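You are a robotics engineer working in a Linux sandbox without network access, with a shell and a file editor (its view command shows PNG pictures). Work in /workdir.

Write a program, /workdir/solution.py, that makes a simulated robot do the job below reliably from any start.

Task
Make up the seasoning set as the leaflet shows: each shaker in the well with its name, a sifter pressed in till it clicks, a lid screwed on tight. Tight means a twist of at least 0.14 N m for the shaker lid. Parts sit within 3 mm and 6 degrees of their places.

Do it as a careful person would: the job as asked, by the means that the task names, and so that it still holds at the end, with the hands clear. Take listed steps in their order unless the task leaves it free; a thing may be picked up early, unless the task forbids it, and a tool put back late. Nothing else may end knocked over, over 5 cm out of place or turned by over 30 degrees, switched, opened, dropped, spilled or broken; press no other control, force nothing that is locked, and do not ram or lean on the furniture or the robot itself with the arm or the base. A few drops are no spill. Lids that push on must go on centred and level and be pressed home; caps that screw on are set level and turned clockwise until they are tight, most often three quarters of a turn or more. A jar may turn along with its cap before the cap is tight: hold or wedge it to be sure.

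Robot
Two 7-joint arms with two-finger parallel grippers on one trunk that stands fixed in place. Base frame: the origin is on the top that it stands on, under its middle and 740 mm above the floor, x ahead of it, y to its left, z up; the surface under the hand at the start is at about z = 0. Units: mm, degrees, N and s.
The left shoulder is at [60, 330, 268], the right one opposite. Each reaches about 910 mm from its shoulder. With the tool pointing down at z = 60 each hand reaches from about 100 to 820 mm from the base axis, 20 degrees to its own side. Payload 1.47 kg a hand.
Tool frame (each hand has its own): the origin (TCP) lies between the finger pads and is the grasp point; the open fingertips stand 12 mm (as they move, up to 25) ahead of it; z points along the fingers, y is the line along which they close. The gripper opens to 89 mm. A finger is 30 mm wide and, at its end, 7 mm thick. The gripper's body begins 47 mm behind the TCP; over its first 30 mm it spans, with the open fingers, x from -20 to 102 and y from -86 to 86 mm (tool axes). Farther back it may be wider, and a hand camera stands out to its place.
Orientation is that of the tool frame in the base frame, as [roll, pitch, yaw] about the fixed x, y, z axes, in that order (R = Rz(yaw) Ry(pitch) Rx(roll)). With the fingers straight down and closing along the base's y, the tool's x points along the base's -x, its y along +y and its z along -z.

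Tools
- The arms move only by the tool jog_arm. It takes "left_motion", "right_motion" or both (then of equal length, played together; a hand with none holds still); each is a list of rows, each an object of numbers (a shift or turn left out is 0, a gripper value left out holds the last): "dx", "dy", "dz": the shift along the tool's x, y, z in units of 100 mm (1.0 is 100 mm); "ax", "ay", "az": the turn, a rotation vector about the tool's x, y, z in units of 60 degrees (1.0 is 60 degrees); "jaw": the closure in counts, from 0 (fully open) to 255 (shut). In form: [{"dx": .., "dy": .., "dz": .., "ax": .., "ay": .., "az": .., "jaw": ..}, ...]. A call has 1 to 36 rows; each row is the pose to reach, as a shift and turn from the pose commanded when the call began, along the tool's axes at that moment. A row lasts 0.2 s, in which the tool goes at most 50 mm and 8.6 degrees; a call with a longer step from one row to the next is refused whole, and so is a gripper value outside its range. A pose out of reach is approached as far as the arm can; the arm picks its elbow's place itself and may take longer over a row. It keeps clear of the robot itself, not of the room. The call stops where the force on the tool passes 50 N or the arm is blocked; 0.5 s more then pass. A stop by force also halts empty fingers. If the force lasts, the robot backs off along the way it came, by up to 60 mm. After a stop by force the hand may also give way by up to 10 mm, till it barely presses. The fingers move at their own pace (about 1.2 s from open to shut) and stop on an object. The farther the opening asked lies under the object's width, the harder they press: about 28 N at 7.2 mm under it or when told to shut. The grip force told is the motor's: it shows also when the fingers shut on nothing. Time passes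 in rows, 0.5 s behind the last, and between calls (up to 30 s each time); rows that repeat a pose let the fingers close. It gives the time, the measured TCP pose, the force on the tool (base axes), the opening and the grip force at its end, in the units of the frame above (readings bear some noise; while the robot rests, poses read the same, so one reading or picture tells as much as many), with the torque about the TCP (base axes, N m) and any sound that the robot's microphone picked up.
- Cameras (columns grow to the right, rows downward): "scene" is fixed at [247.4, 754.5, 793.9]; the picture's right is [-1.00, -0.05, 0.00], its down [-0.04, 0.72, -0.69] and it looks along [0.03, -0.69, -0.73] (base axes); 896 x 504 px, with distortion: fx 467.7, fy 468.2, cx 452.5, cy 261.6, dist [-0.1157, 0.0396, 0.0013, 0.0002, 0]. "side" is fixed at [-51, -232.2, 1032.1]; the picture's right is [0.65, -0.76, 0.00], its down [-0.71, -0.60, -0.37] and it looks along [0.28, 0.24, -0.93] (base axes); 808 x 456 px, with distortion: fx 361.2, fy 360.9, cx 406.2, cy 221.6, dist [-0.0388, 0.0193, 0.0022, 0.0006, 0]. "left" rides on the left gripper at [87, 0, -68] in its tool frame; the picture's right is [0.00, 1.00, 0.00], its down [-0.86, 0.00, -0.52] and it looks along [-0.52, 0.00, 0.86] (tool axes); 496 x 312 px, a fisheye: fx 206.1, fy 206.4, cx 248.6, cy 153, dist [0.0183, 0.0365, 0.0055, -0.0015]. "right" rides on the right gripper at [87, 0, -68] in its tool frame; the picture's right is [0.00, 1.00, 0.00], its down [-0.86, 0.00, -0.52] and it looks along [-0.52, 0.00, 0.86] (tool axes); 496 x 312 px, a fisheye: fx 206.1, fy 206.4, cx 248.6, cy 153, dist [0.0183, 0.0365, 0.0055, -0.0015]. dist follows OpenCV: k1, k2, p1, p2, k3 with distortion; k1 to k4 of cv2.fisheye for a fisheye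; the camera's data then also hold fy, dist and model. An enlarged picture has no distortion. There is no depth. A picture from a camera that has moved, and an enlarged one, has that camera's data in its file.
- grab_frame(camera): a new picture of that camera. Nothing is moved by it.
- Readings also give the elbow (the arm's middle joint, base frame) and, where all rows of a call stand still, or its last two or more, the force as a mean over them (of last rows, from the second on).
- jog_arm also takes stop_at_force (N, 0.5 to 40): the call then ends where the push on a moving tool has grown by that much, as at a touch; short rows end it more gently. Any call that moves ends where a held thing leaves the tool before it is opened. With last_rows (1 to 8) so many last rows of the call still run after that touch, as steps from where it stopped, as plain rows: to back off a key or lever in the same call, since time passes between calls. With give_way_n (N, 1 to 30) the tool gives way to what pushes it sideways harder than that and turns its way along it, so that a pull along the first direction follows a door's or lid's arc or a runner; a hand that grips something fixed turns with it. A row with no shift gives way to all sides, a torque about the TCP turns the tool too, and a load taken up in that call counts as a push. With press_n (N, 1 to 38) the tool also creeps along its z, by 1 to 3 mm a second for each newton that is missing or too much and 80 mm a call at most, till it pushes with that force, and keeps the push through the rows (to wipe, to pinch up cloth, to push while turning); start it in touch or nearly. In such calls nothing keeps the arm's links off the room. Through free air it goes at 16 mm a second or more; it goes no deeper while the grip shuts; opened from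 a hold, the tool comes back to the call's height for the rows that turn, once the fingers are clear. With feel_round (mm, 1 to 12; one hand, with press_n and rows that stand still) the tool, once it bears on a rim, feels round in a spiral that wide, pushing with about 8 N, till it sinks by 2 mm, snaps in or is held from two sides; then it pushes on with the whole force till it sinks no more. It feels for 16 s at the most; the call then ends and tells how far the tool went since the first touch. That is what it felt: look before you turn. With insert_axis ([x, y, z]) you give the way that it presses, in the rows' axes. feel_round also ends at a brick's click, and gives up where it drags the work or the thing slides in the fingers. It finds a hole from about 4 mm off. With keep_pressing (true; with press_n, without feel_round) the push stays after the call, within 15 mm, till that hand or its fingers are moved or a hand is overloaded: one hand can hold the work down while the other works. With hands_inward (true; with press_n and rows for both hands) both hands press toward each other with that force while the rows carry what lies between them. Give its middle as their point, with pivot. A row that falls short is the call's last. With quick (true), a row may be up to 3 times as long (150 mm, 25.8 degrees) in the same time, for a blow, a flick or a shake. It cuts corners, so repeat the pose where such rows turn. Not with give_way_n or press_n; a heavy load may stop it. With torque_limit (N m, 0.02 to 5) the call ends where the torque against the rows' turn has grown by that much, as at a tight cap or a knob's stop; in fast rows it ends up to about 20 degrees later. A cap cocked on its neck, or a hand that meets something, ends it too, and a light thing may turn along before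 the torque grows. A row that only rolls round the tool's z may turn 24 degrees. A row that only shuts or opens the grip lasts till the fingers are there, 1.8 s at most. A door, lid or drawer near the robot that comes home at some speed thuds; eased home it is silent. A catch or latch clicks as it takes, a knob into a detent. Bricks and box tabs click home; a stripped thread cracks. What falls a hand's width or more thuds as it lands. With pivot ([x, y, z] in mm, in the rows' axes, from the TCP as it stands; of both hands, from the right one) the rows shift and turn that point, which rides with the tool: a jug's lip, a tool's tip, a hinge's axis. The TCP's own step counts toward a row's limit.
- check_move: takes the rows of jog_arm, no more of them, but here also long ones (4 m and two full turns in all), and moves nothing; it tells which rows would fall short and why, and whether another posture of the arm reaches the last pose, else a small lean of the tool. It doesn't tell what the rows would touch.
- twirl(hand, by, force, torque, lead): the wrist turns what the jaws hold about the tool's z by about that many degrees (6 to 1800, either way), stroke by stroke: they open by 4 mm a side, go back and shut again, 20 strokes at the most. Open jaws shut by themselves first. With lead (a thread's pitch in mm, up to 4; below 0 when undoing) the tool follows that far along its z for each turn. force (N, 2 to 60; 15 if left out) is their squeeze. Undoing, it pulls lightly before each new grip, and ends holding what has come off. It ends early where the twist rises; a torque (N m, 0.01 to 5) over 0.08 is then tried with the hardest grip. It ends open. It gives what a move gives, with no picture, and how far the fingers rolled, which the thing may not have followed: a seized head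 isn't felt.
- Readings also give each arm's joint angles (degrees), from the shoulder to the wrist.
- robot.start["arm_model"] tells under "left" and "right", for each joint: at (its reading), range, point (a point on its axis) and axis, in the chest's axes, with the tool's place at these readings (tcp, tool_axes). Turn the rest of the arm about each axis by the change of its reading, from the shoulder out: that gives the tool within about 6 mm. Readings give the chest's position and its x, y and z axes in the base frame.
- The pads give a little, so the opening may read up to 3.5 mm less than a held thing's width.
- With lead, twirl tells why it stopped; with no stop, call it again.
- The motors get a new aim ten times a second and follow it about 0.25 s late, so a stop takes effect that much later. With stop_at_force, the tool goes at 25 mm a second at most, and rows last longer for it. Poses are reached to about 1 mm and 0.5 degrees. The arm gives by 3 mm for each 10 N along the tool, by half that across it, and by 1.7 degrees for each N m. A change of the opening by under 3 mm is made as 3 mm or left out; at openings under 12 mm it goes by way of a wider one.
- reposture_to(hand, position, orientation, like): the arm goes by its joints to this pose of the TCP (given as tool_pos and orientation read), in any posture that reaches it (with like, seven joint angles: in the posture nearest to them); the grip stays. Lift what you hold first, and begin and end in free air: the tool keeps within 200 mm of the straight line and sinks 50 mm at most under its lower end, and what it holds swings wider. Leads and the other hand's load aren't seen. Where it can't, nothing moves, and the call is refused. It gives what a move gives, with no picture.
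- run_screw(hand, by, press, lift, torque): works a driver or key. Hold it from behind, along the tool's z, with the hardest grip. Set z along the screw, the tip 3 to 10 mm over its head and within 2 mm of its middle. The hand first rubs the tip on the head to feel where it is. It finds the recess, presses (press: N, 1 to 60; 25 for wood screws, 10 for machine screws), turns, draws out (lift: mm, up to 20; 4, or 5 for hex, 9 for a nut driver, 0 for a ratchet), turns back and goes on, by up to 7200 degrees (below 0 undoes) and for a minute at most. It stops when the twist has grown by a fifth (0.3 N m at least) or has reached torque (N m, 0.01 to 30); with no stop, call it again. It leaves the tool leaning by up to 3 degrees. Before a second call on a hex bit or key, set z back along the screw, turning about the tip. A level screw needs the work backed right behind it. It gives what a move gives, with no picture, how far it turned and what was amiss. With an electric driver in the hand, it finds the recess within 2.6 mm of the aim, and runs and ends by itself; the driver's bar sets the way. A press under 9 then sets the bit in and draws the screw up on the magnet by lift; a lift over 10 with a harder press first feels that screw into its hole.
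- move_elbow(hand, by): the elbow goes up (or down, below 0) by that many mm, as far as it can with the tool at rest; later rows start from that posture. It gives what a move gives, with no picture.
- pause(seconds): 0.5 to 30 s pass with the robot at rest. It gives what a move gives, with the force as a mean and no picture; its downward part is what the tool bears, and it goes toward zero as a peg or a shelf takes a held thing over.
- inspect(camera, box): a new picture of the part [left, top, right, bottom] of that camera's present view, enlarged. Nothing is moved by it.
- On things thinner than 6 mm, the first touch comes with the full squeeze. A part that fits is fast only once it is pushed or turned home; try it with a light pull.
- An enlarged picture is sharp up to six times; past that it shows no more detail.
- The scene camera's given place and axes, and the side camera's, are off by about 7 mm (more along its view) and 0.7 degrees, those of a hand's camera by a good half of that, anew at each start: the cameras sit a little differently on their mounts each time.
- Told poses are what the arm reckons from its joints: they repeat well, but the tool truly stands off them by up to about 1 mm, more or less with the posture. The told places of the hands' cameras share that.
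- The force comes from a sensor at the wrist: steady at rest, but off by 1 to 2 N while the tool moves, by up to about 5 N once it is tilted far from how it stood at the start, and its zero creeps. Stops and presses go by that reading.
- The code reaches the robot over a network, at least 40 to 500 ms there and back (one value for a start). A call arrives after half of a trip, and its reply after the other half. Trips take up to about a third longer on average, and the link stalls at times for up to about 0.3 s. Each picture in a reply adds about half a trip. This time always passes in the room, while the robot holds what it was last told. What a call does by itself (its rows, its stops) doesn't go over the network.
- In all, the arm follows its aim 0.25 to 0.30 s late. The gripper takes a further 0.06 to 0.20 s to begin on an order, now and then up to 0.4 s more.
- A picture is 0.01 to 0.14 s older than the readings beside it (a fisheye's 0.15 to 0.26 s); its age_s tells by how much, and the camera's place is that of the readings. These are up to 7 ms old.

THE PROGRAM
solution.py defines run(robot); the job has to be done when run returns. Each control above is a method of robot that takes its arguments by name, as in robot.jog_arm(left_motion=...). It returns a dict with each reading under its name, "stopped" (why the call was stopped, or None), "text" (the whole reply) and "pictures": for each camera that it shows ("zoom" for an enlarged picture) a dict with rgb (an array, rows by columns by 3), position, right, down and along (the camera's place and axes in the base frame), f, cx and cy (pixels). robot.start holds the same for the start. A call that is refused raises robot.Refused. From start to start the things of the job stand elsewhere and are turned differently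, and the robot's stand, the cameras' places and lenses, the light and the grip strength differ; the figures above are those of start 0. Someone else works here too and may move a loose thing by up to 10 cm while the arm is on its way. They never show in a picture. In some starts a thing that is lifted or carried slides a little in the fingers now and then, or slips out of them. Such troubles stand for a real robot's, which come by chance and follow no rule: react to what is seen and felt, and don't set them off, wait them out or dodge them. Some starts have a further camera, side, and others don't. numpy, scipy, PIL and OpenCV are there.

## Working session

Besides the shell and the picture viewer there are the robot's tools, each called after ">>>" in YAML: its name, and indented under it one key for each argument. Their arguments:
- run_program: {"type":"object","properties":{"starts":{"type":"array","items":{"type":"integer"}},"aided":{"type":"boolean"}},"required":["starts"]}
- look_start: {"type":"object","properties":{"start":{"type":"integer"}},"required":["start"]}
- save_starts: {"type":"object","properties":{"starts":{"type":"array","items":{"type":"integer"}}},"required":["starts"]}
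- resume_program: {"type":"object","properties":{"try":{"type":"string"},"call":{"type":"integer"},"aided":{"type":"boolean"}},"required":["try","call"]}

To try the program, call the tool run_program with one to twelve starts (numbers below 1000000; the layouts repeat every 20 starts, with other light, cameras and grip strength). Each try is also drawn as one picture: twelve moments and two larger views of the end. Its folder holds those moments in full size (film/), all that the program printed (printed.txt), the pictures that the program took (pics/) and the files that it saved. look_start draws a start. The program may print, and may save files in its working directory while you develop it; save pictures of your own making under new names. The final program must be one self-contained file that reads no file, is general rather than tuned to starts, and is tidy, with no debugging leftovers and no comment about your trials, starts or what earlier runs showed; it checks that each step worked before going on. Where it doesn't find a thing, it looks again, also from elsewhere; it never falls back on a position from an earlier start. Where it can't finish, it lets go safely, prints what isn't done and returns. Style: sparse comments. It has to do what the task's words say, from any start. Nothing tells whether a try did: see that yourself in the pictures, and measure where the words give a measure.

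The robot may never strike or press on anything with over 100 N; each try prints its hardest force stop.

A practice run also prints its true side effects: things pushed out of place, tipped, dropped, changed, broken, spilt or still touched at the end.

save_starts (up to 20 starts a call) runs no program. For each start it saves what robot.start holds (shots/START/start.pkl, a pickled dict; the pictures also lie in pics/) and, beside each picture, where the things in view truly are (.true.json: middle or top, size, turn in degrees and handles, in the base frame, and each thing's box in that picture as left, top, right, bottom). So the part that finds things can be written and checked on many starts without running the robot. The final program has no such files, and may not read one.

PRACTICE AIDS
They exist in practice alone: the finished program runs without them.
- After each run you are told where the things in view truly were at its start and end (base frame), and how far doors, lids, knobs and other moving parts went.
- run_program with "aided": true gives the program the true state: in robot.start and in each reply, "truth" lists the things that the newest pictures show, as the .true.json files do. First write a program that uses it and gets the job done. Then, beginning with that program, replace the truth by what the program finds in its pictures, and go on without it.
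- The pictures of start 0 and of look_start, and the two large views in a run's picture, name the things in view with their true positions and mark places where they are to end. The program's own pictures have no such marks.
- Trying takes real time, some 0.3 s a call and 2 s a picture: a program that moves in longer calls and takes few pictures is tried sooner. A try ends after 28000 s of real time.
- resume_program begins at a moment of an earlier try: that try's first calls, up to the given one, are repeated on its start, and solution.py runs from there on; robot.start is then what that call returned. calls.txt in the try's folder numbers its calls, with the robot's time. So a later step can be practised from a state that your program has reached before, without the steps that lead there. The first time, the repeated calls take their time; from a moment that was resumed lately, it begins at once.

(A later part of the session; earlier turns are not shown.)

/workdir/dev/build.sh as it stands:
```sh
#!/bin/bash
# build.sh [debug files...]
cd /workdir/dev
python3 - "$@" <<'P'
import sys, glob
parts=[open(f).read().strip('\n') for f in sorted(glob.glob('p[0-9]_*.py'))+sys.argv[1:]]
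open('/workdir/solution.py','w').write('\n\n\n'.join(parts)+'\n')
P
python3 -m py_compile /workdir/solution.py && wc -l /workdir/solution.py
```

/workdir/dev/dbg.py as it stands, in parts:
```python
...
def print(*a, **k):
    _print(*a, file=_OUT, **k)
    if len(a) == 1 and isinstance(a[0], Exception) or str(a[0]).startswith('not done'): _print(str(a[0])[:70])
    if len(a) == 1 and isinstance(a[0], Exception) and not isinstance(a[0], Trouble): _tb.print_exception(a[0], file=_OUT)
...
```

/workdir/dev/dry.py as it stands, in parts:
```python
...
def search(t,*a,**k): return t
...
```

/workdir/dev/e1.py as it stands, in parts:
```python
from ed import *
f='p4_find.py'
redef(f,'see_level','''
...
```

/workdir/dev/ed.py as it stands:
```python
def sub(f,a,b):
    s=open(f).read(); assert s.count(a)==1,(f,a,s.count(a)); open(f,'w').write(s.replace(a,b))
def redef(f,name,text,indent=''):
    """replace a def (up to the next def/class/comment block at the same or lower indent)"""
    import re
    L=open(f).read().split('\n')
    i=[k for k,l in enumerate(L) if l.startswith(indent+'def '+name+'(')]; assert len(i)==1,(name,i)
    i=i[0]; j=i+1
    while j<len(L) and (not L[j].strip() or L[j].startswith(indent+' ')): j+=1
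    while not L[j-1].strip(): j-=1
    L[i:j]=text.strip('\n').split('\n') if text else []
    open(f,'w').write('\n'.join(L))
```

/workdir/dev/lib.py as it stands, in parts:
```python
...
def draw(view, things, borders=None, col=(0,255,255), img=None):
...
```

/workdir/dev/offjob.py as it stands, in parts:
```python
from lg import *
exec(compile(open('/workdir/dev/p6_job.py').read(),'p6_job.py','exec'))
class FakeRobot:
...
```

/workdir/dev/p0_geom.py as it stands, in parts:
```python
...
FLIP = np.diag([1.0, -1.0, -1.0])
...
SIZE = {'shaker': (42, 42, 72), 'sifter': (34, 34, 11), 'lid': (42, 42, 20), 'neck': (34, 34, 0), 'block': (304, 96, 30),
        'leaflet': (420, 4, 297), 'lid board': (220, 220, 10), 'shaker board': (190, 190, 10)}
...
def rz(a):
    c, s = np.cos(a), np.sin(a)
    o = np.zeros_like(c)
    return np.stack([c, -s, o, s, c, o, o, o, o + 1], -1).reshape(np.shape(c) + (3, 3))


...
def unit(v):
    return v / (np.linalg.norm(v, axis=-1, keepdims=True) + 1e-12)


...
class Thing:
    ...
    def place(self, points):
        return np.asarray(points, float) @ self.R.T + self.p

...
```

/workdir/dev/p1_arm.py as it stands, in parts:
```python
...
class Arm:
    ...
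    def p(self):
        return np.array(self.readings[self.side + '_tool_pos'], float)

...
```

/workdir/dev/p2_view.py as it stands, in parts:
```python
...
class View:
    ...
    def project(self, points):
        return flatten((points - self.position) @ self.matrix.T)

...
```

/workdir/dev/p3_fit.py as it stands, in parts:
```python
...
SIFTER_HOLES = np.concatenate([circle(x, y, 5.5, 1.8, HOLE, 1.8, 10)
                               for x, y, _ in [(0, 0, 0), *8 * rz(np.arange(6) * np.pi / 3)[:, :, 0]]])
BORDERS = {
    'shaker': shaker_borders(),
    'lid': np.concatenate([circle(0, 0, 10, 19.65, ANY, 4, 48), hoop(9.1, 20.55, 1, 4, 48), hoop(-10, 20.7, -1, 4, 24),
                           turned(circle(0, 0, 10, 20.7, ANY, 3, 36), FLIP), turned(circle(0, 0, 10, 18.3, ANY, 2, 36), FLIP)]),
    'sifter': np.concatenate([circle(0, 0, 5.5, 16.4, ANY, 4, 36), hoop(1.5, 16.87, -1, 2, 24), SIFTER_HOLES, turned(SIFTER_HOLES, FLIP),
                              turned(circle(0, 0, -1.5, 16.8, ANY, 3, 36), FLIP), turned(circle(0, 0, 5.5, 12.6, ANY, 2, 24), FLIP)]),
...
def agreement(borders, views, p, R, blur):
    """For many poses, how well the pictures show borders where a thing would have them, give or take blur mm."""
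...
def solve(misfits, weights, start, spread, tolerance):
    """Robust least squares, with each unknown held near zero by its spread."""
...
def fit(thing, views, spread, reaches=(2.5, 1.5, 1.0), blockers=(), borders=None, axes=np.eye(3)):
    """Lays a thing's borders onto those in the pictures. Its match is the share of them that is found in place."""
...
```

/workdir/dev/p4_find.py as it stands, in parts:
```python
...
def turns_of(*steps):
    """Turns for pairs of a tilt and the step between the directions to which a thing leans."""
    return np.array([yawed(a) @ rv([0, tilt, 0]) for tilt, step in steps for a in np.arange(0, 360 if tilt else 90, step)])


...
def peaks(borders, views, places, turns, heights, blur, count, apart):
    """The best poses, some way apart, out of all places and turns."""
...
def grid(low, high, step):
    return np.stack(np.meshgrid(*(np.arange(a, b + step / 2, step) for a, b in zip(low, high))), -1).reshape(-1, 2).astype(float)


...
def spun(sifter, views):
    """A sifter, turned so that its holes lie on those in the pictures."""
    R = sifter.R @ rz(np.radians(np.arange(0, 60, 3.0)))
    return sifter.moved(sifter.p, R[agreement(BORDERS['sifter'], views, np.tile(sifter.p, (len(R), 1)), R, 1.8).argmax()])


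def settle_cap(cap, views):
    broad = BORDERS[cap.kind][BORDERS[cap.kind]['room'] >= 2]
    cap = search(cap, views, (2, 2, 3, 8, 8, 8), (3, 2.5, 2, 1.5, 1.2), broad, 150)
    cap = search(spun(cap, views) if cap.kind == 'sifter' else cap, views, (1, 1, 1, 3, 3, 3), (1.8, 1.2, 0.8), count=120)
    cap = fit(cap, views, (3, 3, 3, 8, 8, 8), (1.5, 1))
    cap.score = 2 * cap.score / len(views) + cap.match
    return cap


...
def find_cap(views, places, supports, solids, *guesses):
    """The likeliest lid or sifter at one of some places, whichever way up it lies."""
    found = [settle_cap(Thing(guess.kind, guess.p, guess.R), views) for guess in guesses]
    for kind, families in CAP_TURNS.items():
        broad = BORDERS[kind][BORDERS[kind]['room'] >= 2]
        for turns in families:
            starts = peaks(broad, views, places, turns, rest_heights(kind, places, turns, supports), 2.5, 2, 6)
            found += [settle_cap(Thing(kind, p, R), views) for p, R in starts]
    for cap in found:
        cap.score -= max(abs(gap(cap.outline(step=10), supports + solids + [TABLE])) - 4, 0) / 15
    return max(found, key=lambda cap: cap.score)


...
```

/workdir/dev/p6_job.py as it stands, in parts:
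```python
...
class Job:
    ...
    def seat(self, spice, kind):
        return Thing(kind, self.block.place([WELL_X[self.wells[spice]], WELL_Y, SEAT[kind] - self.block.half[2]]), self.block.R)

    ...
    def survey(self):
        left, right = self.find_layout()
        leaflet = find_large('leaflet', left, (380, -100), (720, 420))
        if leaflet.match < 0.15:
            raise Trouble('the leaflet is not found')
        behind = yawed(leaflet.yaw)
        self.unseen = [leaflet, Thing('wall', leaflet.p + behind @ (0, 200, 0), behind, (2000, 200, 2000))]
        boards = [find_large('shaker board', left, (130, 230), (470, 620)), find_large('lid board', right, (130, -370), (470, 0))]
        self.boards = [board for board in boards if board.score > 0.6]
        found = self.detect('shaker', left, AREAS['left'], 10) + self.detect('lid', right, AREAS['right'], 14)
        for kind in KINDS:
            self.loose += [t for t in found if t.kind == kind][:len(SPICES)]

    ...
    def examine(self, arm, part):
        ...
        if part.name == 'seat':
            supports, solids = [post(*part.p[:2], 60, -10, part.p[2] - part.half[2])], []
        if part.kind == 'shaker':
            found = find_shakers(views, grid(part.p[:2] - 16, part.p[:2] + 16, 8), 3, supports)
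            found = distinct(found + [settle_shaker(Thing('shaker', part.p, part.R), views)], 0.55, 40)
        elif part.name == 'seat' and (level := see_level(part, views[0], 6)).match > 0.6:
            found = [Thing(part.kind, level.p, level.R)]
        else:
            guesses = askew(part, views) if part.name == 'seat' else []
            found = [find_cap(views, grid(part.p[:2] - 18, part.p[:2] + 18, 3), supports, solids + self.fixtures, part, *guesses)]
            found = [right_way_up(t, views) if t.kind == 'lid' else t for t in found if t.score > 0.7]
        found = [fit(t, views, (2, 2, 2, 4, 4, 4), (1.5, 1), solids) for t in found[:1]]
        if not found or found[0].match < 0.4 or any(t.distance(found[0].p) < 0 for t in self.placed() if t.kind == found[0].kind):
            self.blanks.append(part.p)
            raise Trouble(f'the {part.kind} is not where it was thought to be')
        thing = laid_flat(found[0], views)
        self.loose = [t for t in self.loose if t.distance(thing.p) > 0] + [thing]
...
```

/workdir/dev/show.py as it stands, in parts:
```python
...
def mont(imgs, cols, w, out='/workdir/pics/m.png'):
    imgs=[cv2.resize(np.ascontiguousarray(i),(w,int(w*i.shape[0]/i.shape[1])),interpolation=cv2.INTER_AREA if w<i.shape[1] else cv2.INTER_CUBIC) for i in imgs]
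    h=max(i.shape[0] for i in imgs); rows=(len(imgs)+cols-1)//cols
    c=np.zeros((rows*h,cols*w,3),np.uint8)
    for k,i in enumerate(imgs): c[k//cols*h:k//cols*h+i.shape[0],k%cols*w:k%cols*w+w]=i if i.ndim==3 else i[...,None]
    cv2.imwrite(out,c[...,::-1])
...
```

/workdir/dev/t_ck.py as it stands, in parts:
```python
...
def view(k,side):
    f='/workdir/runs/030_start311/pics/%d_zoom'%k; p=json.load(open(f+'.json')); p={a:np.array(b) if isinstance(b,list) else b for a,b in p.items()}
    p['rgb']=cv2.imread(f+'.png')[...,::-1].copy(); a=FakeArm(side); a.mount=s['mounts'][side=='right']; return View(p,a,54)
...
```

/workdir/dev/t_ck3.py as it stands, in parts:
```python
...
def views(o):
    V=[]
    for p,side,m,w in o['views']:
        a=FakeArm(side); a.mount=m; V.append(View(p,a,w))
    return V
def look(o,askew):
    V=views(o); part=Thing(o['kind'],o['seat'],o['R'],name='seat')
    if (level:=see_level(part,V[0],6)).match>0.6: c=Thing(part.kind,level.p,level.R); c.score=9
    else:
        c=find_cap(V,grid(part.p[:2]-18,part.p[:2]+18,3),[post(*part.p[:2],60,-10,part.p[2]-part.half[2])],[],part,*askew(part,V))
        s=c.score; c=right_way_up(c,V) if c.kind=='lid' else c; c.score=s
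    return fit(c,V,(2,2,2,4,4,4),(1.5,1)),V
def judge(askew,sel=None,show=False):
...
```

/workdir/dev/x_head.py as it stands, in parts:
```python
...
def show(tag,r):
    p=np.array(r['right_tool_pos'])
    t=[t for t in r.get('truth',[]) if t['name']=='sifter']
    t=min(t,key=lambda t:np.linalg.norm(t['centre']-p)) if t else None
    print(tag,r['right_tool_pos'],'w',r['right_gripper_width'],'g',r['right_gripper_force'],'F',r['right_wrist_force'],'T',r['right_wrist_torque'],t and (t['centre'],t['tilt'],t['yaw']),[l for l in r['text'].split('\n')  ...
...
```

View /workdir/pics/m.png

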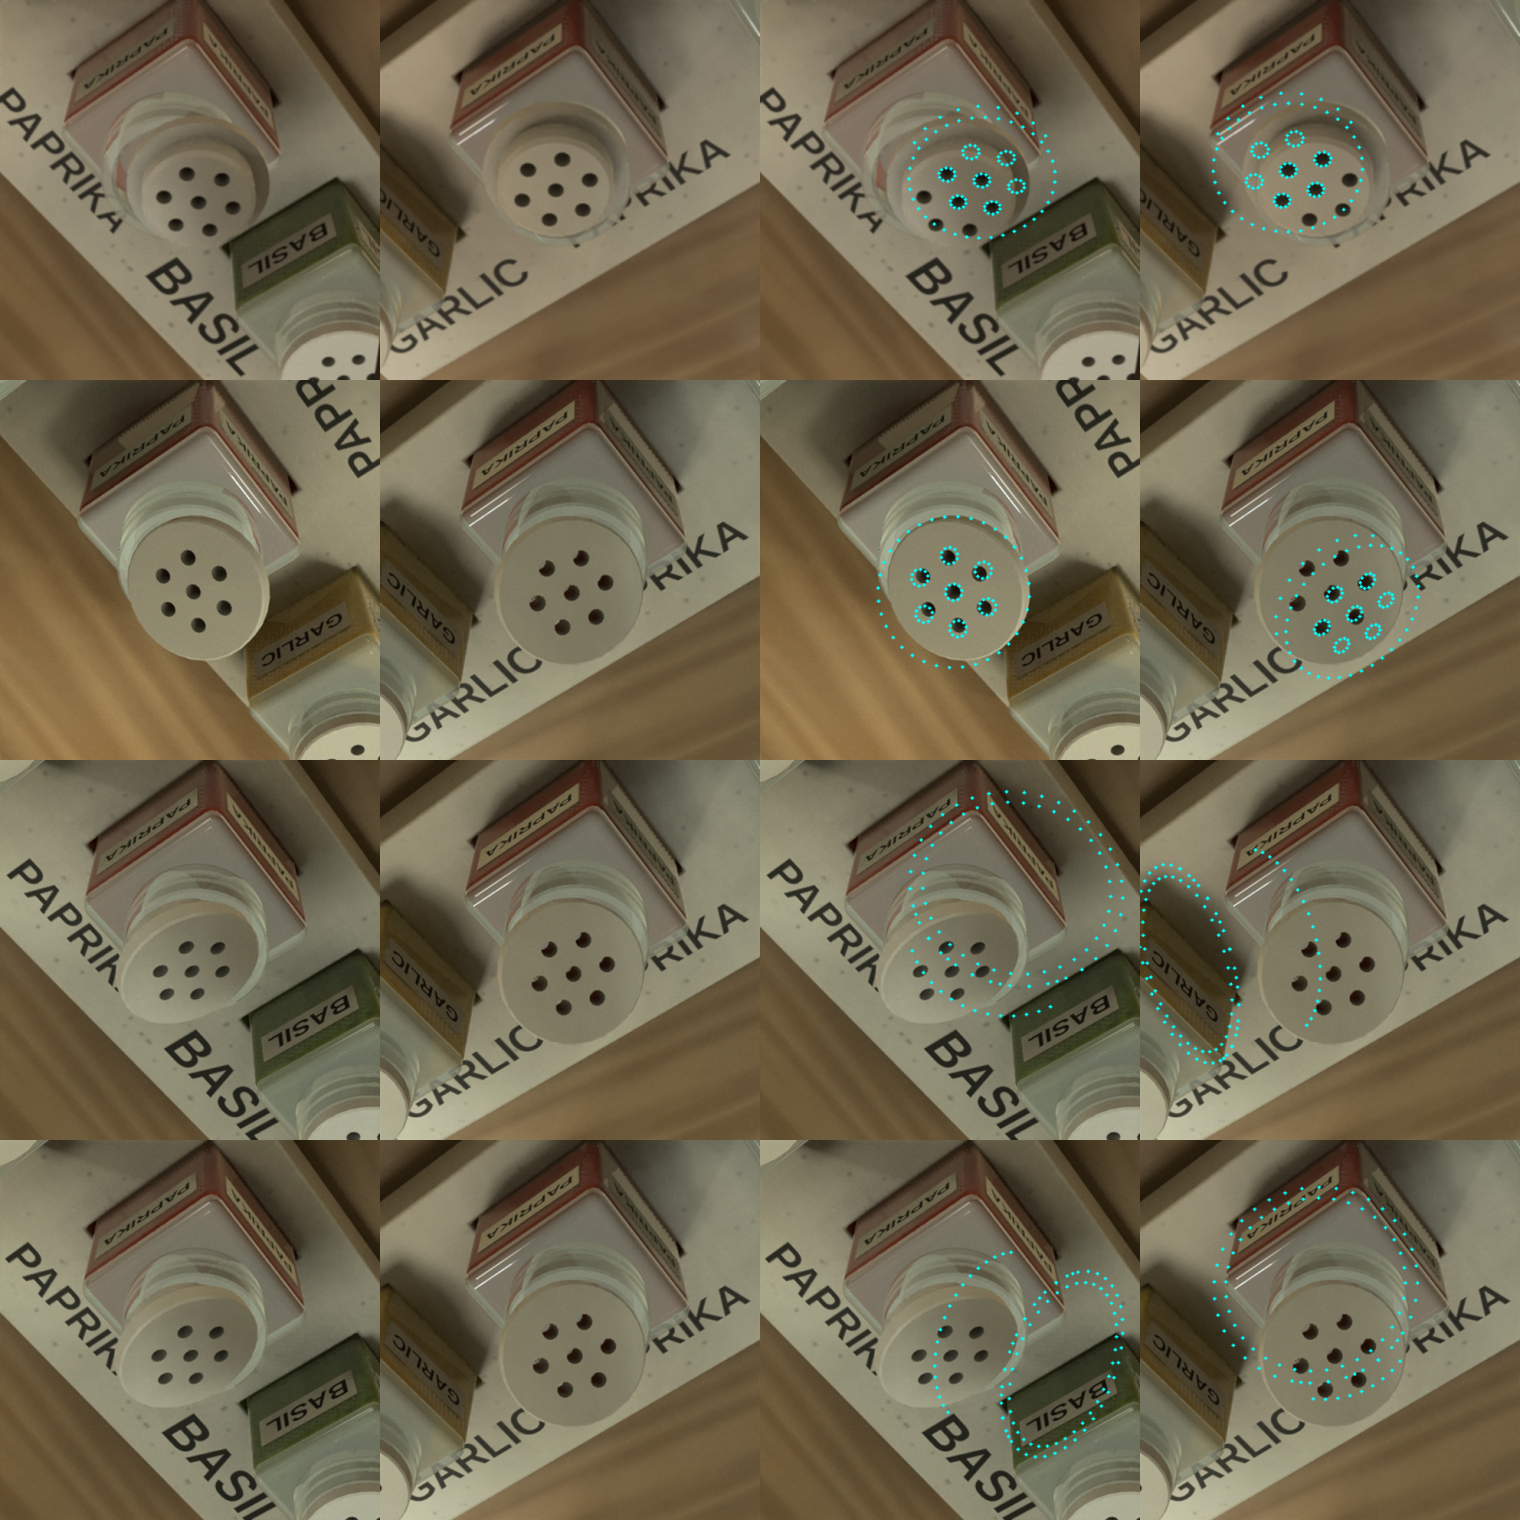

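```bash
cd /workdir/dev && cp p4_find.py p4_find.bak && python3 - <<'E'
from ed import *
f='p4_find.py'
redef(f,'settle_cap','''
def settle_cap(cap, views, rough=True):
    if rough:
        broad = BORDERS[cap.kind][BORDERS[cap.kind]['room'] >= 2]
        cap = search(cap, views, (2, 2, 3, 8, 8, 8), (3, 2.5, 2, 1.5, 1.2), broad, 150)
    cap = search(spun(cap, views) if cap.kind == 'sifter' else cap, views, (1, 1, 1, 3, 3, 3), (1.8, 1.2, 0.8), count=120)
    cap = fit(cap, views, (3, 3, 3, 8, 8, 8), (1.5, 1))
    cap.score = 2 * cap.score / len(views) + cap.match
    return cap


def middle_hole(view, near):
    """The way from the camera to a sifter's middle hole, which lies halfway between pairs of the others; or None."""
    scale, light = view.scale(near), view.tinted[0][..., 0]
    dark = cv2.GaussianBlur(light, (0, 0), 2 * scale) - cv2.GaussianBlur(light, (0, 0), scale)
    spots = np.argwhere((dark == cv2.dilate(dark, np.ones((int(4 * scale) | 1,) * 2))) & (dark > 0.03))
    spots = spots[np.argsort(-dark[tuple(spots.T)]), ::-1]
    spots = spots[np.linalg.norm(spots - view.project(near), axis=1) < 32 * scale][:24]
    ways = (spots - spots[:, None]) / scale
    ring = np.abs(np.linalg.norm(ways, axis=2) - 7) < 3
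    pairs = ((np.linalg.norm(ways[:, None] + ways[:, :, None], axis=3) < 1.2) & ring[:, None] & ring[:, :, None]).sum((1, 2)) // 2
    return unit(np.linalg.solve(view.matrix, [*spots[pairs.argmax()], 1])) if pairs.max(initial=0) >= 2 else None


def by_its_holes(views, near):
    """Poses, one for each way up, of a sifter whose holes show in all pictures."""
    rays = [middle_hole(view, near) for view in views]
    if any(ray is None for ray in rays):
        return []
    across = [np.eye(3) - np.outer(ray, ray) for ray in rays]
    hole = np.linalg.solve(sum(across), sum(plane @ view.position for plane, view in zip(across, views)))
    turns = turns_of((0, 90), (12, 30), (24, 20), (36, 15), (50, 12))[:, None] @ rz(np.radians(np.arange(0, 60, 10)))
    turns = turns.reshape(-1, 3, 3)
    places = hole - SIZE['sifter'][2] / 2 * turns[:, :, 2]
    best = agreement(SIFTER_HOLES, views, places, turns, 1.8).argmax()
    return [Thing('sifter', places[best], turns[best] @ way) for way in (np.eye(3), FLIP)]
''')
sub(f,"found = [settle_cap(Thing(guess.kind, guess.p, guess.R), views) for guess in guesses]","found = [settle_cap(Thing(guess.kind, guess.p, guess.R), views, rough) for guess in guesses for rough in (True, False)]")
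E
cat > t_ck6.py <<'E'
from t_ck3 import *
def C(seat,views):
    if seat.kind=='sifter': return by_its_holes(views,seat.p)
    turns=turns_of((15,30),(30,20),(45,15))
    places=seat.p[:2]+grid((-15,-15),(15,15),3)
    return [Thing(seat.kind,*pose) for pose in peaks(BORDERS['lid'],views,places,turns,seat.p[2]+4,2,4,3)]
if __name__=='__main__': judge(C,None,True)
E
head -20 lib.py; time python3 t_ck6.py
```

```text
import sys, glob, time; sys.path.insert(0,'/workdir/dev')
from show import *
for f in sorted(glob.glob('/workdir/dev/p[0-5]_*.py')): exec(compile(open(f).read(), f, 'exec'))
np.set_printoptions(precision=2, suppress=True, linewidth=170)
class FakeArm:
    def __init__(s, side): s.side=side; s.mount=np.zeros(6); s.wood=np.zeros(3)
def views_of(d):
    arms={s:FakeArm(s) for s in ('left','right')}
    out=[]
    for e in d['log']:
        v=View(e['picture'],arms[e['side']],e['width']); v.tag=e['tag']; v.side=e['side']; out.append(v)
    return arms,out
def truth_of(d,name): 
    seen=[t for t in d['truth'] if t['name']==name]
    if not seen:
        for e in d['log']:
            seen=[t for t in (e['truth'] or []) if t['name']==name]
            if seen: break
    return seen
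def rectify(view, thing, origin, u, v, ur, vr, res):
   034_start400 877 lid None got sifter [-0.41 -2.07 -3.85] 1 s1.32 m0.89
   034_start400 1102 lid None got sifter [-1.65 -1.41 -3.8 ] 0 s1.40 m0.95
   034_start400 1181 lid None got sifter [-0.37  0.59 -3.61] 1 s0.73 m0.86
   034_start400 1235 lid None got sifter [-1.34 -1.2  -3.53] 1 s1.35 m0.91
   034_start400 1391 lid None got sifter [-1.04 -1.11 -3.45] 1 s1.31 m0.89
   034_start400 1559 lid None got sifter [-1.23 -1.38 -3.31] 1 s1.40 m0.94
   034_start400 1687 lid None got sifter [-1.38 -1.35 -4.07] 1 s1.35 m0.91
   034_start403 426 sifter (array([ 3. , -0.4,  9.5]), 111) got lid [-1.44  6.57  3.77] 171 s0.47 m0.35
   034_start403 517 sifter (array([ 3. , -0.4,  9.5]), 111) got lid [ 6.48  7.2  10.76] 154 s0.51 m0.36
   034_start403 1878 lid None got sifter [ 0.65  1.26 -3.88] 0 s1.35 m0.90
   034_start405 328 sifter (array([-1.26,  3.24,  3.5 ]), 40) got sifter [-2.86  3.28  3.08] 30 s0.73 m0.54
   034_start405 805 sifter (array([ 5.98, -1.85,  4.5 ]), 40) got sifter [ 5.14 -0.33  2.73] 29 s0.74 m0.53
   034_start410 739 lid None got sifter [-0.1  -0.19 -3.33] 1 s1.11 m0.89
   034_start410 1020 lid None got sifter [ 0.64 -0.26 -3.33] 0 s1.37 m0.91
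   034_start410 1185 lid None got sifter [ 0.95 -0.2  -3.41] 1 s0.96 m0.88
   034_start414 1768 lid None got sifter [ 1.44 -1.82 -3.78] 1 s1.27 m0.85
   034_start414 1860 lid None got sifter [ 1.36 -2.25 -4.  ] 1 s1.29 m0.87
   034_start414 1866 lid None got sifter [ 0.85 -2.01 -3.69] 1 s1.30 m0.87
   034_start414 2067 lid None got sifter [ 0.94 -1.85 -3.5 ] 1 s1.31 m0.87
   034_start416 787 lid None got lid [11.4  16.96  8.38] 141 s0.72 m0.47
   034_start416 914 lid None got sifter [ 0.5   0.55 -3.13] 1 s1.27 m0.81
   034_start416 920 lid None got sifter [ 0.4   0.08 -3.1 ] 1 s1.23 m0.79
   034_start416 1421 lid None got sifter [ 1.62  2.42 -4.15] 1 s1.32 m0.89
good 80 wrong 21 missed 2 t 124 pos [0.82, 0.83, 0.84, 0.85, 0.9, 0.9, 0.98, 1.03] neg [1.32, 1.32, 1.35, 1.35, 1.35, 1.37, 1.4, 1.4]
real	2m4.437s
user	2m8.272s
sys	0m0.766s
```

```bash
cd /workdir/dev && cat > t_ck5.py <<'E'
from t_ck6 import *
ims=[]
for o in D:
    if o['run'].endswith('405') and o['k'] in (328,805,735) or o['run'].endswith('403') and o['k'] in (426,):
        V=views(o); part=Thing(o['kind'],o['seat'],o['R'],name='seat')
        print(o['k'],o['truth'], [middle_hole(v,part.p) for v in V])
        G=C(part,V)
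        for g in G:
            c=settle_cap(Thing(g.kind,g.p,g.R),V,False)
            print('  guess',g.p-o['seat'],round(g.tilt),'->',c.p-o['seat'],round(c.tilt),'s%.2f m%.2f'%(c.score,c.match))
        c,_=look(o,C)
        print(' got',c.p-o['seat'],c.tilt,c.score,c.match)
        ims+=[draw(v,[]) for v in V]+[draw(v,[c]) for v in V]
mont(ims,4,330)
E
python3 t_ck5.py
```

```text
426 {'name': 'sifter', 'centre': [310.0, 141.0, 92.0], 'size': [34.0, 34.0, 11.0], 'yaw': 49.0, 'tilt': 111, 'foot_top_z': [68.0, 115.0]} [None, array([ 0.26,  0.46, -0.85])]
 got [-1.44  6.57  3.77] 170.60997592475684 0.46542377623303205 0.35356405111267836
328 {'name': 'sifter', 'centre': [334.0, 233.0, 86.0], 'size': [34.0, 34.0, 11.0], 'yaw': 104.0, 'tilt': 40, 'foot_top_z': [68.0, 104.0]} [array([-0.52,  0.14, -0.84]), None]
 got [-2.86  3.28  3.08] 30.130412889836254 0.7284011094018932 0.5354619496202286
735 {'name': 'sifter', 'centre': [336.0, 78.0, 87.0], 'size': [34.0, 34.0, 11.0], 'yaw': 75.0, 'tilt': 40, 'foot_top_z': [71.0, 103.0]} [array([-0.53, -0.01, -0.85]), array([ 0.01, -0.55, -0.84])]
  guess [ 4.84 -1.15  4.77] 36 -> [ 5.07 -1.24  4.9 ] 40 s1.12 m0.83
  guess [ 4.84 -1.15  4.77] 144 -> [ 5.07 -1.17  4.9 ] 140 s0.81 m0.57
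 got [ 5.06 -1.24  4.89] 40.28512376810582 1.071338679919893 0.841760897159235
805 {'name': 'sifter', 'centre': [336.0, 78.0, 87.0], 'size': [34.0, 34.0, 11.0], 'yaw': 75.0, 'tilt': 40, 'foot_top_z': [71.0, 103.0]} [array([ 0.39,  0.38, -0.84]), None]
 got [ 5.14 -0.33  2.73] 29.28271663528368 0.7425427526815973 0.5304247224232876
```

View /workdir/pics/m.png

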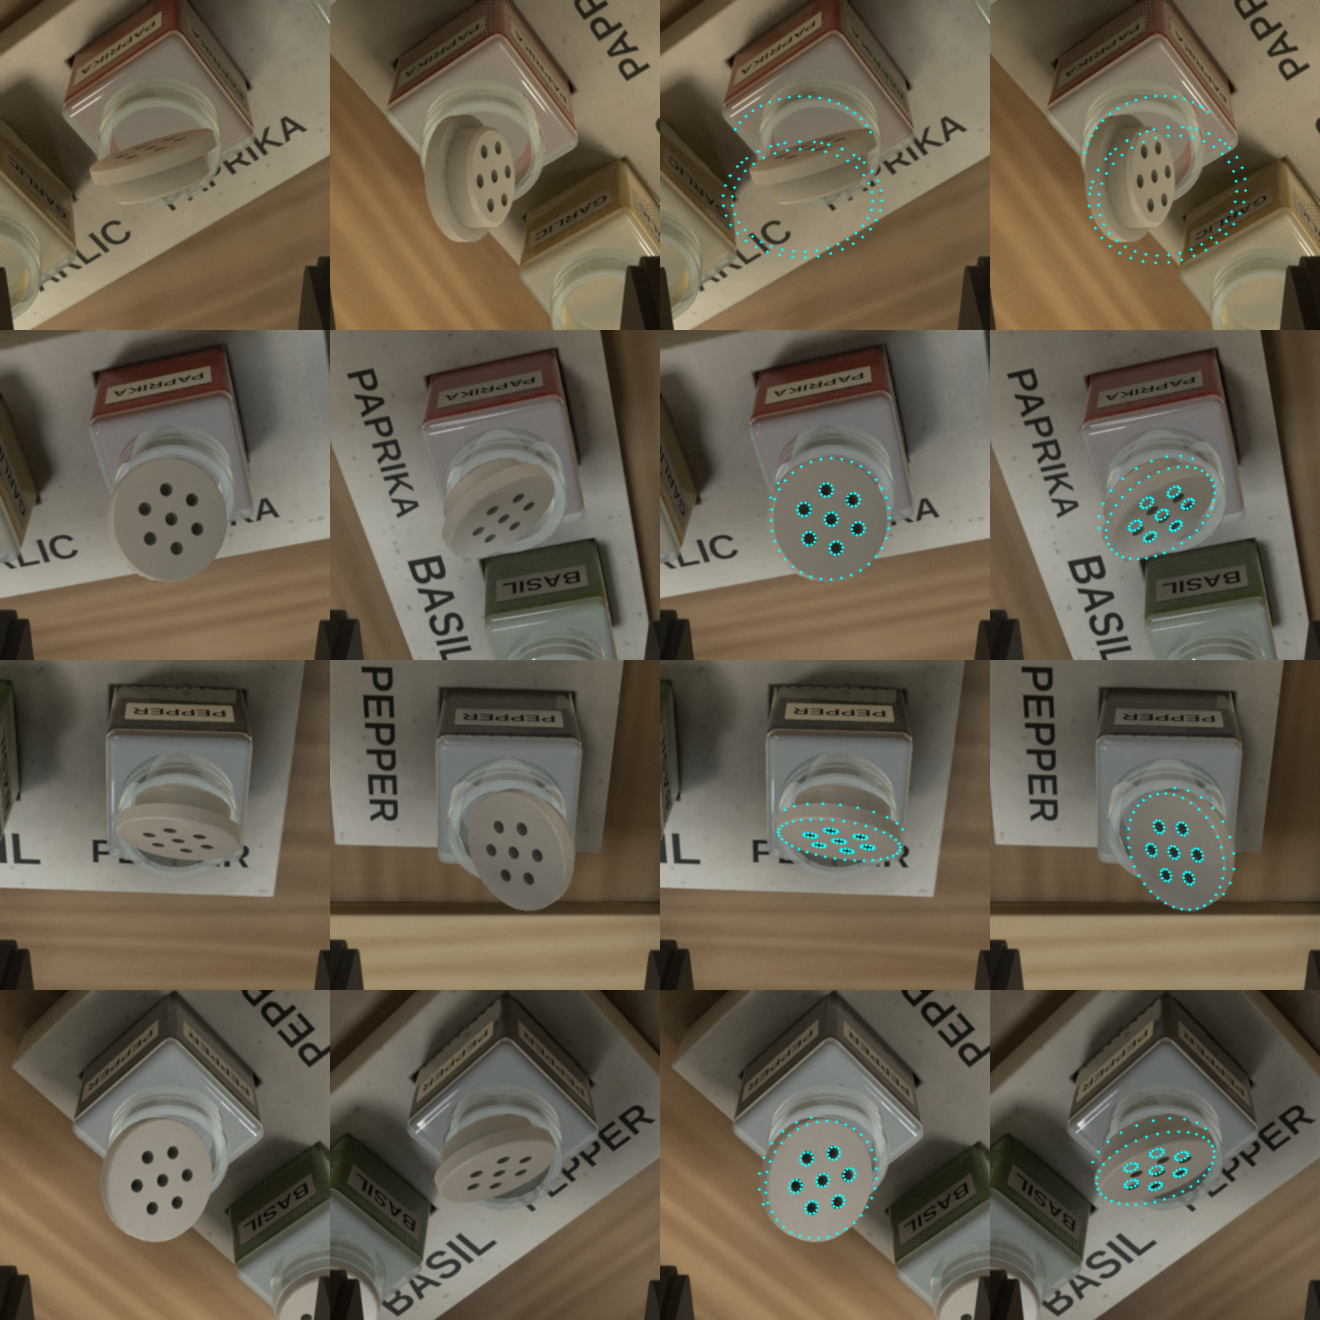

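```bash
cd /workdir/dev && python3 - <<'E'
from ed import *
f='p4_find.py'
redef(f,'by_its_holes','''
def by_its_holes(views, near):
    """Poses, one for each way up, of a sifter whose holes show."""
    rays = [(view.position, ray) for view in views if (ray := middle_hole(view, near)) is not None]
    if not rays:
        return []
    holes = np.array([eye + ray * (z - eye[2]) / ray[2] for eye, ray in rays for z in near[2] + np.arange(-8, 20, 1.2)])
    turns = turns_of((0, 90), (12, 30), (24, 20), (36, 15), (50, 12), (66, 12))[:, None] @ rz(np.radians(np.arange(0, 60, 10)))
    turns = turns.reshape(-1, 3, 3)
    places = holes[:, None] - SIZE['sifter'][2] / 2 * turns[:, :, 2]
    score = np.array([agreement(SIFTER_HOLES[::2], views, p, turns, 1.8) for p in places])
    hole, turn = np.unravel_index(score.argmax(), score.shape)
    return [Thing('sifter', places[hole, turn], turns[turn] @ way) for way in (np.eye(3), FLIP)]
''')
E
cat >> t_ck6.py <<'E'
E
sed -i 's/judge(C,None,True)/judge(C,lambda o: o["kind"]=="sifter" or o["truth"],True)/' t_ck6.py; time python3 t_ck6.py
```

```text
   034_start403 426 sifter (array([ 3. , -0.4,  9.5]), 111) got sifter [4.07 2.3  4.6 ] 112 s0.67 m0.73
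   034_start403 517 sifter (array([ 3. , -0.4,  9.5]), 111) got sifter [ 2.82 -3.24  5.38] 113 s0.74 m0.74
good 66 wrong 1 missed 1 t 90 pos [0.82, 0.83, 0.84, 0.85, 0.9, 0.9, 0.98, 1.01] neg [0.48, 0.49, 0.51, 0.56, 0.58, 0.67, 0.74]
real	1m30.270s
user	1m31.047s
sys	0m0.312s
```

```bash
cd /workdir/dev && python3 - <<'E'
from ed import *
f='p4_find.py'
redef(f,'askew','''
def askew(lid, views):
    """Likely poses of a lid that has fallen on a shaker's neck and hangs there."""
    places, turns = grid(lid.p[:2] - 15, lid.p[:2] + 15, 3), turns_of((15, 30), (30, 20), (45, 15))
    return [Thing('lid', *pose) for pose in peaks(BORDERS['lid'], views, places, turns, lid.p[2] + 4, 2, 4, 3)]
''')
f='p6_job.py'
sub(f,"guesses = askew(part, views) if part.name == 'seat' else []","guesses = by_its_holes(views, part.p) if part.kind == 'sifter' else askew(part, views) if part.name == 'seat' else []")
sub(f,"""        self.unseen = [leaflet, Thing('wall', leaflet.p + behind @ (0, 200, 0), behind, (2000, 200, 2000))]""",
"""        self.unseen = [Thing('stand', leaflet.place([0, 100, 0]), leaflet.R, np.add(SIZE['leaflet'], (0, 200, 0))),
                       Thing('wall', leaflet.p + behind @ (0, 200, 0), behind, (2000, 200, 2000))]""")
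E
grep -n "unseen\|'leaflet'" p*.py; ./build.sh dbg.py
```

```text
p0_geom.py:18:        'leaflet': (420, 4, 297), 'lid board': (220, 220, 10), 'shaker board': (190, 190, 10)}
p3_fit.py:66:    'leaflet': np.concatenate([straight((-205, -2, -148.5), (205, -2, -148.5), -UP, (0, -1, 0), GREY, 16, 8)] + [
p4_find.py:47:    lean = rv([-LEAFLET_LEAN * (kind == 'leaflet'), 0, 0])
p6_job.py:28:        self.unseen = [Thing('unseen', (650, 150, 135), size=(560, 1400, 270)), Thing('unseen', (300, 150, 50), size=(700, 1400, 100))]
p6_job.py:51:        things = self.fixtures + self.unseen + self.loose
p6_job.py:150:        leaflet = find_large('leaflet', left, (380, -100), (720, 420))
p6_job.py:154:        self.unseen = [Thing('stand', leaflet.place([0, 100, 0]), leaflet.R, np.add(SIZE['leaflet'], (0, 200, 0))),
1833 /workdir/solution.py
```

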